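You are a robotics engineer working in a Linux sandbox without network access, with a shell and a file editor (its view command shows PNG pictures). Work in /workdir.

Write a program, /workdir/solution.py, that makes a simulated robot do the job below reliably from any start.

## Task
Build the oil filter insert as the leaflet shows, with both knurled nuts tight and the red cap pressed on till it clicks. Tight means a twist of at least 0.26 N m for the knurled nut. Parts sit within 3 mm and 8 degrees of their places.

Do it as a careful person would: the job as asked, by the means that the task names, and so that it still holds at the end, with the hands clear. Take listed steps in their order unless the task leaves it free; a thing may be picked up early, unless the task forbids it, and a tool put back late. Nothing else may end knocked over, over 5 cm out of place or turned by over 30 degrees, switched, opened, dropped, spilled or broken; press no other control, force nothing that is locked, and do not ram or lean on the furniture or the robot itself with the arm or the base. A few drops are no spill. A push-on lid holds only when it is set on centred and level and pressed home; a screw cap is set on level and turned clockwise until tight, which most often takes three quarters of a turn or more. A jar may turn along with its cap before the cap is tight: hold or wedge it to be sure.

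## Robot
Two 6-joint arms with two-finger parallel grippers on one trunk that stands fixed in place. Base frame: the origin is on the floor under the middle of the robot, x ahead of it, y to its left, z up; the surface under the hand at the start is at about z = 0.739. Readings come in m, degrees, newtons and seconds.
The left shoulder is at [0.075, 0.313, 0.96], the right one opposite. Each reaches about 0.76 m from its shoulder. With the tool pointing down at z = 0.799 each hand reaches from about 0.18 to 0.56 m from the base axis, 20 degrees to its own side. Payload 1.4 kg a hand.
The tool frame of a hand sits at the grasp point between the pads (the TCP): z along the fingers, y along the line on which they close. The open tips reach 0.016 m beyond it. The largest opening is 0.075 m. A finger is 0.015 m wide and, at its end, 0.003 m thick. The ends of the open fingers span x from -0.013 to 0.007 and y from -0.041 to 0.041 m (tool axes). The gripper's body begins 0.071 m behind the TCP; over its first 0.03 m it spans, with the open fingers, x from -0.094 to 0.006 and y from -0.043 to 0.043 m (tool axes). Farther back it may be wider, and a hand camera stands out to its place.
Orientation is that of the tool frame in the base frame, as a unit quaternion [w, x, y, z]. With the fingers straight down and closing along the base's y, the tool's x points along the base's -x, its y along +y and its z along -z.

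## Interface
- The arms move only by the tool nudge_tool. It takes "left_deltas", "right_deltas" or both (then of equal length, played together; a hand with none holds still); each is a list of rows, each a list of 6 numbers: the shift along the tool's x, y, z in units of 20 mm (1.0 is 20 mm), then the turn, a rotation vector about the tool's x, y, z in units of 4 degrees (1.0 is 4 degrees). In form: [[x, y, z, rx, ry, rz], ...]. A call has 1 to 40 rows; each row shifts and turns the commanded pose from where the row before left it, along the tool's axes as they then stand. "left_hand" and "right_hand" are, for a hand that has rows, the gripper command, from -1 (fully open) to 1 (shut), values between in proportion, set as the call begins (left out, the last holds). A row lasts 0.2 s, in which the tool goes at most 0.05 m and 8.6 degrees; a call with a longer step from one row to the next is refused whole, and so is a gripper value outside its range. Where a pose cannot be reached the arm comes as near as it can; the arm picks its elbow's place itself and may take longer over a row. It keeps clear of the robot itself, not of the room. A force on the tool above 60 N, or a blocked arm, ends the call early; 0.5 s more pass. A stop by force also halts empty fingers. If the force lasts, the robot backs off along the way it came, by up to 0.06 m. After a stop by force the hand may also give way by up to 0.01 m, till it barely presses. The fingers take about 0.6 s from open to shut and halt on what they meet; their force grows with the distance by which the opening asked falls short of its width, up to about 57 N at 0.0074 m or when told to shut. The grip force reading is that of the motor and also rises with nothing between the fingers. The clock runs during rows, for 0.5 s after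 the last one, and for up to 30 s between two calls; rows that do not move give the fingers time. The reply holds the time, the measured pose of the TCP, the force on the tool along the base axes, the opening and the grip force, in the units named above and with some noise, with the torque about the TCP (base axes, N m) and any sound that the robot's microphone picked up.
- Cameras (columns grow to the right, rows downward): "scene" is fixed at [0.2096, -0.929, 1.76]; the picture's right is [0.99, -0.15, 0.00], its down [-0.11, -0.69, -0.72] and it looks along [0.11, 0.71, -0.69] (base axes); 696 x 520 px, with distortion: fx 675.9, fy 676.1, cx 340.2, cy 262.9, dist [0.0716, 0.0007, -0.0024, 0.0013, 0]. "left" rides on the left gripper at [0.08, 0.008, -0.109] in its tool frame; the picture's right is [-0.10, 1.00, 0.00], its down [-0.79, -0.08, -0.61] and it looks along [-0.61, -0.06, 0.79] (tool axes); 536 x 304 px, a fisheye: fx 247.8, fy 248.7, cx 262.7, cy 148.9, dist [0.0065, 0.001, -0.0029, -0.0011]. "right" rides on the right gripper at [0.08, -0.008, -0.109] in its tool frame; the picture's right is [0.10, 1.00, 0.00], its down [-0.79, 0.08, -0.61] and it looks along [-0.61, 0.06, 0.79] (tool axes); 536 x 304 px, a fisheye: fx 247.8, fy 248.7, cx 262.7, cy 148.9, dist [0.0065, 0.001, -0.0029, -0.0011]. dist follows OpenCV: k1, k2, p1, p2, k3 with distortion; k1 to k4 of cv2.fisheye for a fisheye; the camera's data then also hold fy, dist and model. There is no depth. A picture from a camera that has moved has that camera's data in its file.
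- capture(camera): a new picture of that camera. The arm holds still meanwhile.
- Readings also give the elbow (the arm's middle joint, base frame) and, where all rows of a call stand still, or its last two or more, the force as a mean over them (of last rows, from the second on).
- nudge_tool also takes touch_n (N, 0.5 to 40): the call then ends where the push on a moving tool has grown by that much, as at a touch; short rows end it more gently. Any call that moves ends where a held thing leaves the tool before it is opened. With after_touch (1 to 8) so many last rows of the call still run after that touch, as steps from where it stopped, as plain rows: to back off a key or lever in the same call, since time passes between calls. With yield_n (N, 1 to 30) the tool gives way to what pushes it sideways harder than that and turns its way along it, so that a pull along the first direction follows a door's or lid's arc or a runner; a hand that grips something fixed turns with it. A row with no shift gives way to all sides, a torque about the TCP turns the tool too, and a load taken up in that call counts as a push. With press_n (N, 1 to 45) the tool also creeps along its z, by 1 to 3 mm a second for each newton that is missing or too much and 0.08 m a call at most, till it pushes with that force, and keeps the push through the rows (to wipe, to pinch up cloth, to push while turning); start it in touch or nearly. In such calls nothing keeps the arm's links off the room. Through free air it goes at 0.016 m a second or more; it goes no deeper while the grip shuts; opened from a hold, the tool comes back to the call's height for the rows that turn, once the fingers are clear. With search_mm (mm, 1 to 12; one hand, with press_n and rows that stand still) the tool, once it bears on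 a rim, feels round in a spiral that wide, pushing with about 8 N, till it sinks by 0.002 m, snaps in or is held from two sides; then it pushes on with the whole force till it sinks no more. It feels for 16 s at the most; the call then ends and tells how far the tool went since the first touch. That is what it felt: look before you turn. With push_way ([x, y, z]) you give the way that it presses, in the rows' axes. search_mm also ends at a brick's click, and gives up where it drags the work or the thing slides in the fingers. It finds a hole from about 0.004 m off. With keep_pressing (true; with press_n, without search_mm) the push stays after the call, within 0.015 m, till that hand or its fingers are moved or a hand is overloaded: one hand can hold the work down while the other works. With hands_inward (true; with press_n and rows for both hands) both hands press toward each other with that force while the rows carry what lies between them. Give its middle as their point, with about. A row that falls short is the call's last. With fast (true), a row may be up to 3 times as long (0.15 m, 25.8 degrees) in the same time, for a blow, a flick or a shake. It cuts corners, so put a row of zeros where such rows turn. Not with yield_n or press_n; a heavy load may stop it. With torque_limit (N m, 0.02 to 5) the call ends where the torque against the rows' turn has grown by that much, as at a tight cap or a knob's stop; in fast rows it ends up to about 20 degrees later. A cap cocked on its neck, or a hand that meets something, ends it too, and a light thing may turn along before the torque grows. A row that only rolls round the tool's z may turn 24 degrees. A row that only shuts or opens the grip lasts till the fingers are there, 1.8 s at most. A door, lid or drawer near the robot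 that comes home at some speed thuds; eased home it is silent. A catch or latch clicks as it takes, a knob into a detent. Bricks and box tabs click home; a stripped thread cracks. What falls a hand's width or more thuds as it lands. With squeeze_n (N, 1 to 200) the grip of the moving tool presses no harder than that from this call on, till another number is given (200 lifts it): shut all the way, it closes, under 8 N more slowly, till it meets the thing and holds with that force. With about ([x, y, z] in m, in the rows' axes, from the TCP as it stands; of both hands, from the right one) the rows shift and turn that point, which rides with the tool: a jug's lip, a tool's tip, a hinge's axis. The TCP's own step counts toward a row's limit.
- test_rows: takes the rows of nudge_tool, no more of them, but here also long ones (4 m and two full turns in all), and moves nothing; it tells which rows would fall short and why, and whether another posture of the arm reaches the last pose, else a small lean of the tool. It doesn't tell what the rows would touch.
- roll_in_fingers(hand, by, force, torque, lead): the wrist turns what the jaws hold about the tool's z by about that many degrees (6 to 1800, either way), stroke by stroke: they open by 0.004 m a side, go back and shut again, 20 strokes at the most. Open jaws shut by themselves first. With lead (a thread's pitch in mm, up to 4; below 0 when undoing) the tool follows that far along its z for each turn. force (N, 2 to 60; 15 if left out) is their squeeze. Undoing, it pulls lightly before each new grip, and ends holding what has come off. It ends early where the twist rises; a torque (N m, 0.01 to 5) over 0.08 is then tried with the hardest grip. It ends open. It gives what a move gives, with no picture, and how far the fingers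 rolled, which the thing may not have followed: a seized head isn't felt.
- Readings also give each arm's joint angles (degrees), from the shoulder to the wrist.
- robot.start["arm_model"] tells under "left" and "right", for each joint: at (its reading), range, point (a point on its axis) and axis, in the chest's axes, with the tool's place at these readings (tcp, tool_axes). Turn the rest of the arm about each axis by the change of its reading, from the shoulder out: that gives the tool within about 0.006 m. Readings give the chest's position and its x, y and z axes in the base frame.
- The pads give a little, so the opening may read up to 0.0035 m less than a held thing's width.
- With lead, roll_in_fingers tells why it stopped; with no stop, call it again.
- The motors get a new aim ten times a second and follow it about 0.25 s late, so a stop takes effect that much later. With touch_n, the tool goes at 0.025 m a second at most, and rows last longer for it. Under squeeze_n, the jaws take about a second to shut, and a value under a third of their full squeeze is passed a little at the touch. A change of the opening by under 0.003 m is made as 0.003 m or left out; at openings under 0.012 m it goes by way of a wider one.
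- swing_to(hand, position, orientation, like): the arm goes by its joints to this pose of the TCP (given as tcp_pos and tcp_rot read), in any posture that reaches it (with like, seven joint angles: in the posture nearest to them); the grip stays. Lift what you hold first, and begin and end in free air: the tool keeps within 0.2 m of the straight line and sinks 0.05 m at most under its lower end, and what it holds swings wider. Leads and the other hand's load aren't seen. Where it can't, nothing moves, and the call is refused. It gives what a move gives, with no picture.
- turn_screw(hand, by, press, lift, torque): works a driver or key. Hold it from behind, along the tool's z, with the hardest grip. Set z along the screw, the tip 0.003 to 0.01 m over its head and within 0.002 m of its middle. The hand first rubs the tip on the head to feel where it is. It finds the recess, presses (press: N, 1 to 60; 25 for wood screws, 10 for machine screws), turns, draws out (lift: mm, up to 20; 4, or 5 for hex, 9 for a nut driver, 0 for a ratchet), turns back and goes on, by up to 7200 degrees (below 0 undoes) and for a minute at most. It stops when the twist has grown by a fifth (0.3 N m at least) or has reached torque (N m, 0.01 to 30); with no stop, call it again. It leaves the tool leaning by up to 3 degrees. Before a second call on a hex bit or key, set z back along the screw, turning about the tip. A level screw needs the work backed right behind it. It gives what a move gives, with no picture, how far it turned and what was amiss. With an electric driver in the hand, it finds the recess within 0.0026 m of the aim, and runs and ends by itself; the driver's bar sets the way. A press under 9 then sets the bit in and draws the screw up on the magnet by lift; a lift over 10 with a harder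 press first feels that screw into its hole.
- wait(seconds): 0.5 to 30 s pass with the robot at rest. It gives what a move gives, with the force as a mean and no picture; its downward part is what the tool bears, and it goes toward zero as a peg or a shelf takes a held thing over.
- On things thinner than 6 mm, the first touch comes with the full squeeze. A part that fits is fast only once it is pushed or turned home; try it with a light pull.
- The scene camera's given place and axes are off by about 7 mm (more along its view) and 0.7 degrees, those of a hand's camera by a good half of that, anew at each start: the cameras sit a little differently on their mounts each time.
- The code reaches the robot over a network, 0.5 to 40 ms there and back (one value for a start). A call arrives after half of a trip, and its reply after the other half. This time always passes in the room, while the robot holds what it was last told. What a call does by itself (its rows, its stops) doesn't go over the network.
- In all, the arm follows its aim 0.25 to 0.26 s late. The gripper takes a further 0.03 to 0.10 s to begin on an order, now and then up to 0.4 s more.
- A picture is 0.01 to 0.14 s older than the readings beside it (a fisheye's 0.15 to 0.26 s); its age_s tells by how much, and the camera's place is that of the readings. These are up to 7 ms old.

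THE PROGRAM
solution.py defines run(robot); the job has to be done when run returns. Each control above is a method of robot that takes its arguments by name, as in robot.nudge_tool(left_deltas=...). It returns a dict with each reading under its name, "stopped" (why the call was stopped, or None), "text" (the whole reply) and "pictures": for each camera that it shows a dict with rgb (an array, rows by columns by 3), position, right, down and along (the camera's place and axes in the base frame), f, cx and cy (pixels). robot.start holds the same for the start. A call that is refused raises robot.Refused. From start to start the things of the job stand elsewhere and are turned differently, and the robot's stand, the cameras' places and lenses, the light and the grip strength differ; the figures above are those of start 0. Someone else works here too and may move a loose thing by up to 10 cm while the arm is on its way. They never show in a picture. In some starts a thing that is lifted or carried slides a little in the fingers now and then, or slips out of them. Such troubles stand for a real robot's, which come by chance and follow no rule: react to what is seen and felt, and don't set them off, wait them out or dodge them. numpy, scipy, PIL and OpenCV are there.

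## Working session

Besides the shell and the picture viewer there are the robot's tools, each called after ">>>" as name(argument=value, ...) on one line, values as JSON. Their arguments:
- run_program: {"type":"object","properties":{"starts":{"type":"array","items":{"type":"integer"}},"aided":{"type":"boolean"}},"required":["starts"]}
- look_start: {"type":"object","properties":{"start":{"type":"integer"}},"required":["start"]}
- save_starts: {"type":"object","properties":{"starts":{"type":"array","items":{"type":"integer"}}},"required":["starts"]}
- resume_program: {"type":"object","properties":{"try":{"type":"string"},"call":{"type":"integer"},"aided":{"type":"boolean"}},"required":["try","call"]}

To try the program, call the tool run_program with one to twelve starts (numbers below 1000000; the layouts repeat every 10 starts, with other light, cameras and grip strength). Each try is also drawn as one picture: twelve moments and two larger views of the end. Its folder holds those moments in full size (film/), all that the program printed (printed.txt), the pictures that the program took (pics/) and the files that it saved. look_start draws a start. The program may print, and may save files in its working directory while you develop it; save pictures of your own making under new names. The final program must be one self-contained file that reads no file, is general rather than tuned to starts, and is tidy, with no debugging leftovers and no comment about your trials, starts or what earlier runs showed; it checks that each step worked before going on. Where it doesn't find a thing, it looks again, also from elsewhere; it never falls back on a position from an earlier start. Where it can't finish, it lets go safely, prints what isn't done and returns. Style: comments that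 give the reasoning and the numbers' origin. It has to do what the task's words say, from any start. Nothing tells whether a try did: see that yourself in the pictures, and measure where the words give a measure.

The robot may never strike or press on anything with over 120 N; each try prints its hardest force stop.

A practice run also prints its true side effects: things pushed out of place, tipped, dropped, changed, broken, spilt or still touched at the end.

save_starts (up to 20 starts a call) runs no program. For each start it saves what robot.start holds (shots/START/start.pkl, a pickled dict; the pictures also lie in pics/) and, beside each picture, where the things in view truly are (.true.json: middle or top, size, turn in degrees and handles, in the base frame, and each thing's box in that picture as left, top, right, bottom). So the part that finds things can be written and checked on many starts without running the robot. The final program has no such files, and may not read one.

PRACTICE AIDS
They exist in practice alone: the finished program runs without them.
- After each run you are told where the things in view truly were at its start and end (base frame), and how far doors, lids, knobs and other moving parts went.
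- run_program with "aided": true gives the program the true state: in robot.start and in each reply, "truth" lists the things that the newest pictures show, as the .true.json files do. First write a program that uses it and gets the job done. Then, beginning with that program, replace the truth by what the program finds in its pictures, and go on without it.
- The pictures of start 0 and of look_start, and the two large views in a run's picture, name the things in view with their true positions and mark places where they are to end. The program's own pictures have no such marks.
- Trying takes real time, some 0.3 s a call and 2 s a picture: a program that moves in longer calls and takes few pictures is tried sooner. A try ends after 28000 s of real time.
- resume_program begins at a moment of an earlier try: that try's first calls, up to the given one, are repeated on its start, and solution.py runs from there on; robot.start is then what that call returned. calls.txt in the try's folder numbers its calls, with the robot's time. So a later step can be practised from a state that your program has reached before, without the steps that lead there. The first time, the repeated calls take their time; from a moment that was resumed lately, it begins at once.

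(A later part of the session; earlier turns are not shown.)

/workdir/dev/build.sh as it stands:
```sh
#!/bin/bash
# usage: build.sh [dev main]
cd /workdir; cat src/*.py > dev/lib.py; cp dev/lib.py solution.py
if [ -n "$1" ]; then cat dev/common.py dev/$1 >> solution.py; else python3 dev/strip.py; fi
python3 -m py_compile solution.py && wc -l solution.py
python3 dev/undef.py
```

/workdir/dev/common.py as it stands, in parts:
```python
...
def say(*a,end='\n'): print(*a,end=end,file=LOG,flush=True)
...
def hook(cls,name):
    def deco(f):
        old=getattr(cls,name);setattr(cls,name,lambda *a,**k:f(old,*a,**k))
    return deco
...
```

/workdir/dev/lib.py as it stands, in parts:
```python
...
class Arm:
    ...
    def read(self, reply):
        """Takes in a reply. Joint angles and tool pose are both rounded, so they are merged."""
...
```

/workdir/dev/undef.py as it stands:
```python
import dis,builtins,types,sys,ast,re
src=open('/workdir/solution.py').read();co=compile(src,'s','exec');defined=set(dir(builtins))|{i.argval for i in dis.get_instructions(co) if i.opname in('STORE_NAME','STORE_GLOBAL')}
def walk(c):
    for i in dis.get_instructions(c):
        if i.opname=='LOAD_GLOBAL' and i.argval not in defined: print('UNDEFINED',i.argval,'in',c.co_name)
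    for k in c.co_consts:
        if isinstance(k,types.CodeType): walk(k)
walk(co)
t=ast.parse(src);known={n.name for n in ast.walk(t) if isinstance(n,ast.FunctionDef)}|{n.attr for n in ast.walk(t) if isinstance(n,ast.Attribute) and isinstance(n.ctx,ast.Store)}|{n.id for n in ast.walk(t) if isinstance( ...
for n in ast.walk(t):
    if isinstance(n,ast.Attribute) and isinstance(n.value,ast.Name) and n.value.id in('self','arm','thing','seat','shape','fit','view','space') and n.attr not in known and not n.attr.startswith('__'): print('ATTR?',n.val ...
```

```bash
cd /workdir; cat src/d_hand.py src/e_model.py src/g_space.py src/h_a_search.py; cat dev/strip.py dev/lg.py
```

```text
# ---------------------------------------------------------------- the hand
# Tool frame, mm. The spans are those of the robot's description; the fingers' taper, the
# camera's stalk and the motor were measured in pictures of one hand taken by the other.

OPEN = 75 * MM
FINGER = np.array([  # corners of one finger: x, thickness from the pad outward, z
    [4, 0, 16], [-3, -0.6, 16], [4, 2, 16], [-3, 2, 16], [7, 0, 8], [7, 3, 8], [7, 23, -54],
    [7, 23, -66], [7, 3, -66], [-90, 3, -66], [-90, 23, -66], [-90, 3, -60], [-90, 23, -60]]) * MM
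FINGERTIP = np.array([4, 0, 16]) * MM  # the edge with which the shut, leaning hand touches a level top
BODY = grid([-94, 7], [-43, 43], [-60, -125]) * MM
FINGER_EDGES = np.array([  # the edges of a finger that the hand's camera sees against the room
    [[7, 2.4, 11], [7, 5.9, -8]], [[7, 6.6, -14], [7, 15.1, -34]], [[-8, -0.6, 9], [-52, 2.6, -36]]]) * MM


def hand_blockers(width, camera):
    """Fingers and body as convex pieces (rows of plane equations) in the camera's frame."""
    pieces = [(FINGER + EY * width / 2) * [1, side, 1] for side in (-1, 1)] + [BODY]
    planes = [ConvexHull(apply(inv(camera), corners)).equations for corners in pieces]
    return [np.unique(p.round(6), axis=0) - [0, 0, 0, 0.5 * MM] for p in planes]


def finger_outline(width):
    edges = []
    for side in (-1, 1):
        for (a, b), out in zip(FINGER_EDGES, (1, 1, -1)):
            a, b = ((p + EY * width / 2) * [1, side, 1] for p in (a, b))
            edges.append(line_edge(a, b, EY * side * out, 1, 1.5 * MM))
    return np.vstack(edges)


# For clearance the hand is a set of balls: rows of x, y, z and radius.
FINGER_BALLS = np.vstack([  # z, thickness there, and the x of both edges
    ball_row([front - t / 2, t / 2, z], [back + t / 2, t / 2, z], t / 2, count)
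    for z, t, front, back, count in [
        (14.5, 3, 5, -4, 2), (9, 3.2, 7, -9, 3), (2, 4.4, 7, -16, 4), (-6, 5.8, 7, -24, 5),
        (-15, 7.5, 7, -33, 5), (-25, 11, 7, -43, 5), (-36, 16, 7, -56, 5), (-52, 23, 7, -95, 7)]]) * MM
BODY_BALLS = np.vstack(
    [ball_row([1, -38, z], [1, 38, z], 6, 7) for z in (-70, -95)]                    # the rail's edges
    + [ball_row([x, -28, -84], [x, 28, -84], 18, 3) for x in (-15, -46, -78)]        # the rail
    + [ball_row([-44, 0, -120], [-44, 0, -170], 38, 3),                              # the motors
       ball_row([0, 0, -122], [66, 0, -122], 10, 6),                                 # the stalk
       ball_row([88, -9, -120], [88, 9, -120], 17, 3)]) * MM                         # the camera


def hand_balls(width):
    finger = FINGER_BALLS + [0, width / 2, 0, 0]
    return np.vstack([finger, finger * [1, -1, 1, 1], BODY_BALLS])

# ---------------------------------------------------------------- calibration

class ArmModel:
    """Where an arm's tool and camera truly are in the world, given its joint readings.

    Unknown are the arm's stand (6), the zero of each joint (6), the camera's place on the tool (6)
    and the sag of the pitch joints (3). They are fitted to sightings of the base and the fingers.
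    """
    SPREAD = np.r_[[60 * MM] * 2, 12 * MM, [0.5 * DEG] * 2, 6 * DEG, [1 * DEG] * 3, [3 * DEG] * 3,
                   [5 * MM] * 3, [0.6 * DEG] * 3, [1.5 * DEG] * 3]
    PLAY = 0.07 * DEG  # what stays unexplained at each joint, from one posture to the next

    def __init__(self, stand, mount):
        self.given_stand, self.given_mount = stand, mount
        self.x, self.sightings, self.fingers = np.zeros(21), [], []
        self.trim, self.trim_at = np.zeros(6), np.zeros(6)
        self.solve()

    def bend(self, q):
        """True joint angles less their readings. The trim only holds near where it was seen."""
        bend = self.x[6:12] + self.trim * np.exp(-((q - self.trim_at) ** 2).sum(-1, keepdims=True)
                                                 / (12 * DEG) ** 2)
        bend[..., 1:4] += self.x[18:] * sag_levers(q)
        return bend

    def links(self, q):
        T, points, axes = chain(q + self.bend(q))
        return self.stand @ T, apply(self.stand, points), axes @ self.stand[:3, :3].T

    def tool(self, q):
        return self.links(q)[0]

    def camera(self, q):
        return self.tool(q) @ self.mount

    def joints(self, T):
        """The readings at which the tool is at T, and the least room that a joint then has."""
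        true = joints_for(inv(self.stand) @ T)
        q = true - self.bend(true - self.x[6:12])
        # The elbow is straight at 14 degrees. Toward there the readings stray from this model by up
        # to 1 cm, beginning ten degrees sooner for each degree by which the wrist's pitch reads off.
        stretched = max(22 * DEG, 19 * DEG + 10 * self.x[9], 10 * DEG - 10 * self.x[9])
        elbow = np.minimum(q, true)[..., 2] - min(stretched, 70 * DEG)
        return q, np.minimum(np.minimum(q - JOINT_LOW, JOINT_HIGH - q).min(-1), elbow / 3)

    def rates(self, q):
        """How the base would seem to move with each unknown (6 x 21), and the covariance of
        that motion which comes from the joints' play."""
        T, points, axes = self.links(q)
        joints = motion_per_joint(points, axes, 0)
        frames = ((np.eye(3), self.stand[:3, 3]), (T[:3, :3], point(T, self.mount[:3, 3])))
        stand, mount = (np.c_[np.vstack([R, 0 * R]), motion_per_joint(at, R.T, 0)] for R, at in frames)
        J = np.c_[stand, joints, mount, joints[:, 1:4] * sag_levers(q)]
        return J, joints @ joints.T * self.PLAY ** 2

    def base_belief(self, q):
        J, play = self.rates(q)
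        return np.linalg.inv(J @ self.covariance @ J.T + 2 * play + np.eye(6) * 1e-8)

    def news(self, q):
        """How much a sighting of the base from q would tell."""
        J, play = self.rates(q)
        play += np.eye(6) * 1e-7
        return np.linalg.slogdet(J @ self.covariance @ J.T + play)[1] - np.linalg.slogdet(play)[1]

    def add_base(self, q, camera, fit):
        self.sightings.append((q, inv(camera) @ fit.T, fit.H, fit.g))
        self.solve()

    def add_fingers(self, camera, fit):
        self.fingers.append((inv(camera) @ fit.T, fit.H, fit.g))
        self.solve()

    def solve(self):
        self.trim = np.zeros(6)
        for _ in range(3):
            self.stand = moved(self.given_stand, self.x[:6])
            self.mount = moved(self.given_mount, self.x[12:18])
            A = np.diag(self.SPREAD ** -2)
            b = A @ self.x
            for seen, H, g in self.fingers:
                J = np.c_[np.zeros((6, 12)), np.eye(6), np.zeros((6, 3))]
                J[:3, 15:18] = np.cross(np.eye(3), -self.mount[:3, 3]).T
                soft = np.linalg.inv(np.eye(6) + H @ FINGER_DOUBT)
                A += J.T @ soft @ H @ J
                b += J.T @ soft @ (H @ offset(self.mount @ seen, np.eye(4)) + g)
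            for q, seen, H, g in self.sightings:
                J, play = self.rates(q)
                soft = np.linalg.inv(np.eye(6) + H @ play)
                pull = soft @ (H @ offset(self.camera(q) @ seen, np.eye(4)) + g)
                A += J.T @ soft @ H @ J
                b += J.T @ pull
            self.covariance = np.linalg.inv(A)
            self.x = self.x - self.covariance @ b
        if self.sightings:
            self.trim, self.trim_at = -self.PLAY ** 2 * J[:, 6:12].T @ pull, q


FINGER_DOUBT = np.diag(np.r_[0.3 * MM, 0.2 * MM, 0.7 * MM, [0.25 * DEG] * 3] ** 2)


def coarse_base(view, reach):
    """The base's rough pose, at most reach from the world's origin, by its nine dark holes."""
    holes = np.c_[np.vstack([SOCKETS, [0, 0]]), np.full(9, DISC_TOP)]
    radii = np.array([0, 1, 1, 1, 1]) * np.r_[[12.5] * 8, 20][:, None] * MM
    spots = holes[:, None] + radii[..., None] * ring(1.0, 4)[[0, 0, 1, 2, 3]]
    side = np.arange(-reach, reach + MM, 3 * MM)
    shifts = grid(side, side, [0.0])
    grey = cv2.GaussianBlur(view.light.mean(2), (0, 0), 1.2) + DARKNESS
    best = (-np.inf, None)
    for yaw, nearer in itertools.product(np.arange(-15, 16, 5) * DEG, (-0.08, 0, 0.08)):
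        T = upright(nearer * view.eye, yaw)
        light = sample(grey, view.pixels(apply(T, spots) + shifts[:, None, None]))
        score = np.clip(1 - light[..., 0] / np.sort(light[..., 1:])[..., 1], -0.5, 1).mean(1)
        if score.max() > best[0]:
            best = (score.max(), shifted(T, shifts[score.argmax()]))
    return best[1]


# ---------------------------------------------------------------- clearance and routes

def post_gaps(centres, radii, posts):
    """The least gap between each set of balls (sets x balls x 3) and each post, up to 4 cm."""
    gaps = np.full((len(centres), len(posts)), 40 * MM)
    x, y, z = np.moveaxis(centres.astype(np.float32), -1, 0)
    reach = (radii + 40 * MM).astype(np.float32)
    for k, (px, py, yaw, length, width, radius, top) in enumerate(posts.tolist()):
        size = reach + (radius + np.hypot(length, width))
        i, j = np.nonzero((z - reach < top) & (abs(x - px) < size) & (abs(y - py) < size))
        if len(i):
            dx, dy, up = x[i, j] - px, y[i, j] - py, z[i, j] - top
            u = abs(dx * np.cos(yaw) + dy * np.sin(yaw)) - length
            v = abs(dy * np.cos(yaw) - dx * np.sin(yaw)) - width
            out = corner_gap(u, v) - radius
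            np.minimum.at(gaps[:, k], i, corner_gap(out, up) - radii[j])
    return gaps


def corner_gap(u, v):
    return np.hypot(np.maximum(u, 0), np.maximum(v, 0)) + np.minimum(np.maximum(u, v), 0)


class Space:
    """The room that an arm has among the posts and beside the other arm."""
    APART = 30 * MM  # the robot stops short of its own limbs at about half of this

    def __init__(self, arm, posts, other=None, loaded=True):
        self.arm, self.posts, self.other, self.loaded = arm, posts, other, loaded
        self.others = None
        if other:
            centres, radii = other.balls(other.q, other.width)
            self.others = centres[radii > 7 * MM], radii[radii > 7 * MM] + self.APART

    def beside(self, thing):
        return Space(self.arm, np.vstack([self.posts, thing.shape.posts(thing.T)]), self.other, False)

    def gaps(self, q, width):
        """For each posture: the gap to each post, under the fingers, under the rest, to the other arm."""
        centres, radii = self.arm.balls(q, width, self.loaded)
        under = centres[..., 2] - radii
        fingers = 2 * len(FINGER_BALLS)
        apart = np.full(len(q), 40 * MM)
        if self.others:
            big = radii > 7 * MM
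            between = cdist(centres[:, big].reshape(-1, 3), self.others[0]) - self.others[1]
            apart = (between.min(1).reshape(len(q), -1) - radii[big]).min(1)
        return np.c_[post_gaps(centres, radii, self.posts), under[:, :fingers].min(1),
                     under[:, fingers:].min(1), apart]

    def clearance(self, q, width):
        return self.gaps(np.atleast_2d(q), width).min(1)

    def route(self, goal, width, rng):
        """Corner postures of a short clear way to goal, as wide as can be had, or None.

        Near its two ends the way may be as tight as these ends are."""
        ends = np.array([self.arm.q, goal])
        tight = self.clearance(ends, width) - 2 * MM

        def advance(a, b):
            """How much of the straight leg from a to b is clear (0 to 1)."""
            leg = np.linspace(a, b, int(stride(a, b) / (8 * MM)) + 3)[1:]
            wanted = np.minimum((tight + 0.1 * stride(leg[:, None], ends)).min(1), margin * MM)
            return np.logical_and.accumulate(self.clearance(leg, width) >= wanted).mean()

        for count, margin in ((30, 22), (100, 14), (250, 9), (700, 5)):
            way = joined_trees(ends, self.cloud(ends, count, rng), advance)
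            if way:
                return shortened(shortened(way[::-1], advance)[::-1], advance)[1:]
        return None

    def cloud(self, ends, count, rng):
        """Postures straight above and behind the two ends, and count more about the way between."""
        poses = [shifted(T, (up * EZ - back * unit(T[:3, 2] * [1, 1, 0])) * MM)
                 for back, up in grid([0, 30, 90], [170, 100, 45]) for T in self.arm.model.tool(ends)]
        T = self.arm.model.tool(ends[0] + np.outer(rng.uniform(-0.3, 1.3, count).clip(0, 1), ends[1] - ends[0]))
        size = rng.uniform(0.3, 1, (count, 1))
        shift = rng.uniform([-0.16, -0.1, -0.03], [0.05, 0.1, 0.25], (count, 3)) * size
        swing = Rotation.from_rotvec(rng.normal([0, -0.2, 0], [0.2, 0.3, 0.4], (count, 3)) * size)
        q, room = self.arm.model.joints(np.vstack([poses, pose(T[:, :3, 3] + shift, swing.as_matrix() @ T[:, :3, :3])]))
        return q[room > 1 * DEG]


def stride(a, b):
    """About how far the hand goes between two postures."""
    return norm((a - b) * [0.55, 0.5, 0.45, 0.28, 0.22, 0.14], axis=-1)


def joined_trees(ends, cloud, advance):
    """Grows a tree of clear legs from each end, by turns toward the cloud and toward each other."""
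    def grow(tree, target):
        branch = tree[np.argmin(stride(np.array([branch[-1] for branch in tree]), target))]
        share = advance(branch[-1], target)
        if share > 0:
            branch = branch + [branch[-1] + (target - branch[-1]) * (1 if share == 1 else 0.8 * share)]
            tree.append(branch)
        return branch, share == 1

    trees = [[[end]] for end in ends]
    for target, side in itertools.product([ends[1], *cloud], (0, 1)):
        branch, _ = grow(trees[side], target)
        other, met = grow(trees[1 - side], branch[-1])
        if met:
            return (branch + other[-2::-1])[::1 - 2 * side]
    return None


def shortened(way, advance):
    """The way with each corner put as far along it as a clear leg reaches."""
    marks = [way[0]] + [q for a, b in zip(way, way[1:]) for q in np.linspace(a, b, int(stride(a, b) / 0.06) + 2)[1:]]
    kept = [0]
    while kept[-1] < len(marks) - 1:
        at = kept[-1]
        kept.append(next((k for k in range(len(marks) - 1, at + 1, -1) if advance(marks[at], marks[k]) == 1), at + 1))
    return [marks[k] for k in kept]


# ---------------------------------------------------------------- parts that have fallen

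def contrasts(view, blur):
    """Two complex numbers for each pixel: its edge, with twice the normal's angle, and the way in
    which the colour gets cooler. Steel is cooler than wood; brass, bronze and red are warmer."""
    gx, gy = view.slopes()
    slope = gx + 1j * gy
    edge, cooler = (slope * slope).mean(2), slope[..., 2] - slope[..., 0]
    both = np.dstack([edge / (abs(edge) + 0.1 ** 2), cooler / np.hypot(abs(cooler), 0.12)])
    inside = view.framed(np.dstack(np.meshgrid(*map(np.arange, view.size))), 4)[..., None]
    return cv2.GaussianBlur(both.view(np.float32) * inside * view.novel[..., None], (0, 0), blur) * inside


def rim_contrast(view, shape, middles, axes, blur):
    """How well each point of a shape's rim shows, for many middles and axes. Pixels are complex here."""
    z, radius, angle, warmth = np.float32(shape.rim.T)
    marks = middles[:, None] + axes[:, None] * [[-0.5], [0], [0.5]] * shape.height
    marks, t = np.complex64(view.pixels(marks) @ [1, 1j]), 2 * z / float(shape.height) - 1
    way = unit(marks[:, 2:] - marks[:, :1])
    far = np.float32(norm(middles - view.eye, axis=1, keepdims=True))
    roundness = np.float32(abs(((middles - view.eye) * axes).sum(1, keepdims=True))) / far + 1e-3
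    uv = marks @ np.array([t * (t - 1) / 2, 1 - t * t, t * (t + 1) / 2])
    uv += way * float(view.focus[0]) / far * radius * (1j * np.cos(angle) + roundness * np.sin(angle))
    undo = np.conj(way * (1j * roundness * np.cos(angle) + np.sin(angle)))
    undo /= abs(undo) + 1e-12
    found = sample(contrasts(view, blur), np.stack([uv.real, uv.imag], -1)).view(np.complex64)
    warmth = warmth * ((warmth > 0) | (axes[:, 2:] < 0.9))  # upright steel mirrors the wood
    return ((found[..., 0] * undo + warmth * found[..., 1]) * undo).real


class Search:
    """Seeks a part that rests in any way between the corners low and high: on the bench, on one of
    the posts, with an end on each, or propped up. Random guesses are scored, and the best are varied."""
    CELL = 5 * MM

    def __init__(self, views, low, high, posts, fences, columns):
        axes = [np.arange(a, b, self.CELL) for a, b in zip(low, high)]
        self.views, self.low, self.size, self.spots = views, np.array(low), list(map(len, axes)), grid(*axes, [-0.1])
        over = lambda posts: post_gaps(self.spots[:, None], np.zeros(1), posts)
        # Nothing stays on top of a narrow post, so that is put out of sight.
        tops = np.where(posts[:, 4] + posts[:, 5] > 15 * MM, posts[:, 6], 1.0)
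        self.ground, self.fenced = ((over(posts) < 3 * MM) * tops).max(1), over(fences).min(1) < -5 * MM
        self.spots[:, 2] = self.ground + 12 * MM
        self.seen = np.array([v.sees(self.spots, columns) & (norm(self.spots - v.eye, axis=1) < 0.5) for v in views])
        # Guesses go where all views show some contrast.
        busy = [sample(cv2.GaussianBlur(norm(contrasts(v, 0.5), axis=2), (0, 0), 6), v.pixels(self.spots))
                for v in views]
        count = self.seen.sum(0)
        self.odds = np.exp(2 * (self.seen * np.log(np.add(busy, 0.01))).sum(0) / np.maximum(count, 1))
        self.odds = self.odds * (count > 1) * ~self.fenced + 1e-9

    def cell(self, P):
        steps = np.round((P[..., :2] - self.low) / self.CELL).astype(np.int32)
        return np.ravel_multi_index(np.moveaxis(steps, -1, 0), self.size, "clip")

    def laid(self, shape, rest, guesses):
        """Poses for rows of x, y, yaw, and the rise and tilt by which a prop changes the rest. A part
        lies on the highest line that joins a point of the ground before its middle with one behind."""
        spans = np.linspace(0.04, 0.44, 5) * max(shape.height, 2 * shape.radius)
        reach = turn(2, guesses[:, 2])[:, :2, 0] * spans[:, None, None]
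        before, behind = (zip(spans, self.ground[self.cell(guesses[:, :2] + side * reach)]) for side in (1, -1))
        level, slope = np.full((2, len(guesses)), -1.0)
        for (a, front), (b, back) in itertools.product(before, behind):
            middle = (front * b + back * a) / (a + b)
            level, slope = np.maximum(level, middle), np.where(middle > level, (front - back) / (a + b), slope)
        # One that stands on a small foot, or is propped up, goes by the ground under its middle alone.
        alone = (rest[2, 2] > 0.99 and shape.height > shape.radius) | (guesses[:, 3] != 0) & (abs(slope) > 0.8)
        level, slope = np.where(alone, self.ground[self.cell(guesses)], level), slope * ~alone
        R = turn(2, guesses[:, 2]) @ turn(1, guesses[:, 4] - np.arctan(slope))
        return pose(np.c_[guesses[:, :2], level + guesses[:, 3] + (abs(slope) > 0.8)], R) @ rest

    def scores(self, shape, poses, blur):
        """Of two opposite points of the rim the fainter counts, so that a lone edge gains nothing."""
        cells = self.cell(apply(poses, np.outer(shape.rim[:, 0], EZ)))
        middles, total = point(poses, shape.height / 2 * EZ), np.zeros(cells.shape, np.float32)
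        possible = (middles[:, 2] > 4 * MM) & (middles[:, 2] < 0.2) & ~self.fenced[self.cell(middles)]
        for view, seen in zip(self.views, self.seen):
            some = seen[cells].any(1) & possible
            total[some] += seen[cells[some]] * rim_contrast(view, shape, middles[some], poses[some, :3, 2], blur)
        total /= self.seen.sum(0)[cells] + 1
        return np.minimum(total[:, ::2], total[:, 1::2]).mean(1)

    def poses(self, shape, rest, propped, rng):
        """The likeliest poses for one way of resting."""
        count = int(np.clip(2 * len(self.spots), 8000, 45000))
        spots = self.spots[rng.choice(len(self.spots), count, p=self.odds / self.odds.sum()), :2]
        props = rng.normal(0, [7 * MM, 20 * DEG], (count, 2)) * propped
        guesses = np.c_[spots, rng.uniform(0, 2 * np.pi, count), props]
        steps = MM * np.array([1, 1, 2 / shape.height, propped, 2 * propped / max(shape.height, 2 * shape.radius)])
        for blur, keep, brood, apart in ((2.5, 600, 20, 6), (1.5, 150, 40, 6), (0.8, 60, 40, 6), (0.5, 10, 1, 20)):
            poses = self.laid(shape, rest, guesses)
            order = np.argsort(-self.scores(shape, poses, blur))
            # Only the best of like guesses goes on, or one find would crowd out all others.
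            _, firsts = np.unique(np.round(guesses[order, :3] / [apart * MM, apart * MM, 2]), axis=0, return_index=True)
            best = np.repeat(order[np.sort(firsts)[:keep]], brood)
            noise = rng.normal(size=(len(best), 6)) * blur * (np.arange(len(best)) % brood > 0)[:, None]
            guesses = guesses[best] + noise[:, :5] * steps
            guesses[:, :2] += poses[best, :2, 2] * noise[:, 5:] * shape.height / 25
        return poses[best]
import re
s=open('/workdir/dev/lib.py').read()
s=re.sub(r'(?m)^ *(note\(|say\(|before = arm\.grip).*\n','',s).replace('based = self','self').replace(' and force > PRESS','')
open('/workdir/solution.py','w').write(s)
print('long lines',[i+1 for i,l in enumerate(s.split('\n')) if len(l)>120])
import sys,re
keep=False
for r in sys.argv[1:]:
    print('==',r)
    for l in open('/workdir/runs/%s/log.txt'%r):
        if re.match(r'\d+ stock',l) or ' stock ' in l:
            l=re.sub(r' (seat|slot|found) .{3,4} \S+ \d+','',l);l=re.sub(r' leaflet( \S+){4}','',l)
            if l.strip().endswith('[]') and len(l)<30: continue
        elif not re.search('TROUBLE|DROP|sought|STOPOVER|GIVEUP|caught',l) and not keep: continue
        keep='sought' in l and 'askew' not in l
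        print(re.sub(r' askew \S+','',l.strip())[:330])
```

```bash
cd /workdir; cat > dev/main_a.py <<'E'
LIMIT=int(open('/workdir/tmp/limit.txt').read())
@hook(Job,'to_do')
def _(old,b):
    if b.arms[0].robot.n>LIMIT: say('LIMIT');print('call limit');raise KeyboardInterrupt
    return old(b)
E
echo 180 > tmp/limit.txt; echo 059_start77/ck136 > tmp/resume.txt; dev/build.sh main_a.py
```

```text
2246 solution.py
ATTR? fit any 1733
```

>>> resume_program(try="059_start77", call=136, aided=true)

```text
start 77: the program ran to its end; ended at 396 s after 52 calls; force stops 0; side effects: none; picture: runs/086_start77/film.png
truly, at the start (base frame, m): filter candle middle [0.372, 0.3, 0.815], turned -92.0 degrees; filter candle middle [0.428, 0.298, 0.815], turned -92.0 degrees; filter candle middle [0.37, 0.244, 0.815], turned -92.0 degrees; filter candle middle [0.426, 0.242, 0.815], turned -92.0 degrees; filter candle middle [0.489, -0.063, 0.815], turned -73.0 degrees; filter candle middle [0.543, -0.047, 0.815], turned -73.0 degrees; filter candle middle [0.506, -0.117, 0.815], turned -73.0 degrees; filter candle middle [0.56, -0.1, 0.815], turned -73.0 degrees; distance tube middle [0.535, 0.511, 0.825], turned -84.0 degrees; distance tube middle [0.547, 0.396, 0.825], turned -84.0 degrees; bronze bush middle [0.33, 0.011, 0.758], turned 0.0 degrees; drive shaft middle [0.541, 0.454, 0.83], turned -84.0 degrees; top plate middle [0.496, -0.264, 0.754], turned 108.0 degrees; gear wheel middle [0.347, -0.24, 0.75], turned 151.0 degrees; retaining cap middle [0.577, 0.26, 0.751], turned 59.0 degrees; knurled nut middle [0.427, -0.043, 0.751], turned 101.0 degrees
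truly, at the end (base frame, m): filter candle middle [0.372, 0.3, 0.815], turned -92.0 degrees; filter candle middle [0.428, 0.298, 0.815], turned -92.0 degrees; filter candle middle [0.579, 0.118, 0.831], turned -119.0 degrees; filter candle middle [0.489, -0.063, 0.815], turned -73.0 degrees; filter candle middle [0.543, -0.047, 0.815], turned -73.0 degrees; filter candle middle [0.506, -0.117, 0.815], turned -73.0 degrees; filter candle middle [0.56, -0.1, 0.815], turned -73.0 degrees; distance tube middle [0.532, 0.51, 0.825], turned -84.0 degrees; distance tube middle [0.544, 0.395, 0.825], turned -84.0 degrees; bronze bush middle [0.523, 0.094, 0.781], turned 58.0 degrees; drive shaft middle [0.522, 0.094, 0.85], turned -83.0 degrees; top plate middle [0.496, -0.264, 0.754], turned 108.0 degrees; gear wheel middle [0.347, -0.24, 0.75], turned 151.0 degrees; retaining cap middle [0.577, 0.26, 0.751], turned 59.0 degrees; knurled nut middle [0.427, -0.043, 0.751], turned 101.0 degrees; knurled nut middle [0.367, -0.107, 0.751], turned 96.0 degrees
call limit
```

```bash
cd /workdir; cat runs/086_start77/log.txt; grep -E "top p|gear|cap" runs/059_start72/log.txt | grep -v stock | cut -c1-330; ls runs/059_start72/ck[5-9]*
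```

```text
136 shaft l 25/92  seen 1.0,-0.0,-1.1 79 at 1.3,0.0,1.1 grip 0.8,-0.3,-1.1 76 B grip 0.1,-0.0,0.2 78 B grip -0.2,0.2,-0.4 63 B hover -0.1,-0.8,30.4 end -0.4,0.7,-0.7 seen -1.2,0.7,-0.5 76
163 candl l 30/78  seen 0.2,-0.7,0.9 80 at -0.1,-0.5,0.1 grip 0.4,-0.1,-0.3 70 B grip -0.3,-0.0,0.2 76 B hover 0.3,-0.2,20.1 end 0.4,-0.3,0.1 askew 0.13 seen 0.4,-0.1,-0.1 82
LIMIT
493 top p r 45/15  seen 0.5,0.4,-0.1 92 at 0.4,0.1,1.1 grip 0.3,0.4,-0.2 87  grip -0.0,-0.0,-0.0 88  grip 0.0,0.0,-0.0 85  hover -1.3,-1.0,34.0 caught 0.3,-0.7,29.2 end 0.2,0.6,2.0 askew 0.16 seen -1.2,-0.6,-0.4 87
814 gear l 35/8  seen 0.3,-0.0,0.1 96 at -0.3,0.4,-0.2 grip -0.5,-0.3,-0.2 91  grip -0.2,0.1,0.6 89  square -0.8,-0.7,0.6 -1 70 hover -0.3,-0.3,15.2 end 1.2,-1.0,-0.1 askew 0.20 seen -0.2,-0.5,-0.5 90
842 cap l 35/8  seen -0.1,0.0,-0.4 93 at 0.6,-0.2,-1.1 grip -0.2,-0.1,0.5 76  grip -0.2,-0.1,0.2 89  hover 0.6,-0.4,14.4 end 0.9,-0.5,0.2 askew 0.28 22 0.4,-0.3,-1.9 snap seen -0.6,-0.8,-0.2 90
runs/059_start72/ck525.pkl
runs/059_start72/ck551.pkl
runs/059_start72/ck658.pkl
runs/059_start72/ck684.pkl
runs/059_start72/ck814.pkl
runs/059_start72/ck842.pkl
```

```bash
cd /workdir; echo 1500 > tmp/limit.txt; dev/build.sh main_a.py
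```

```text
2246 solution.py
ATTR? fit any 1733
```

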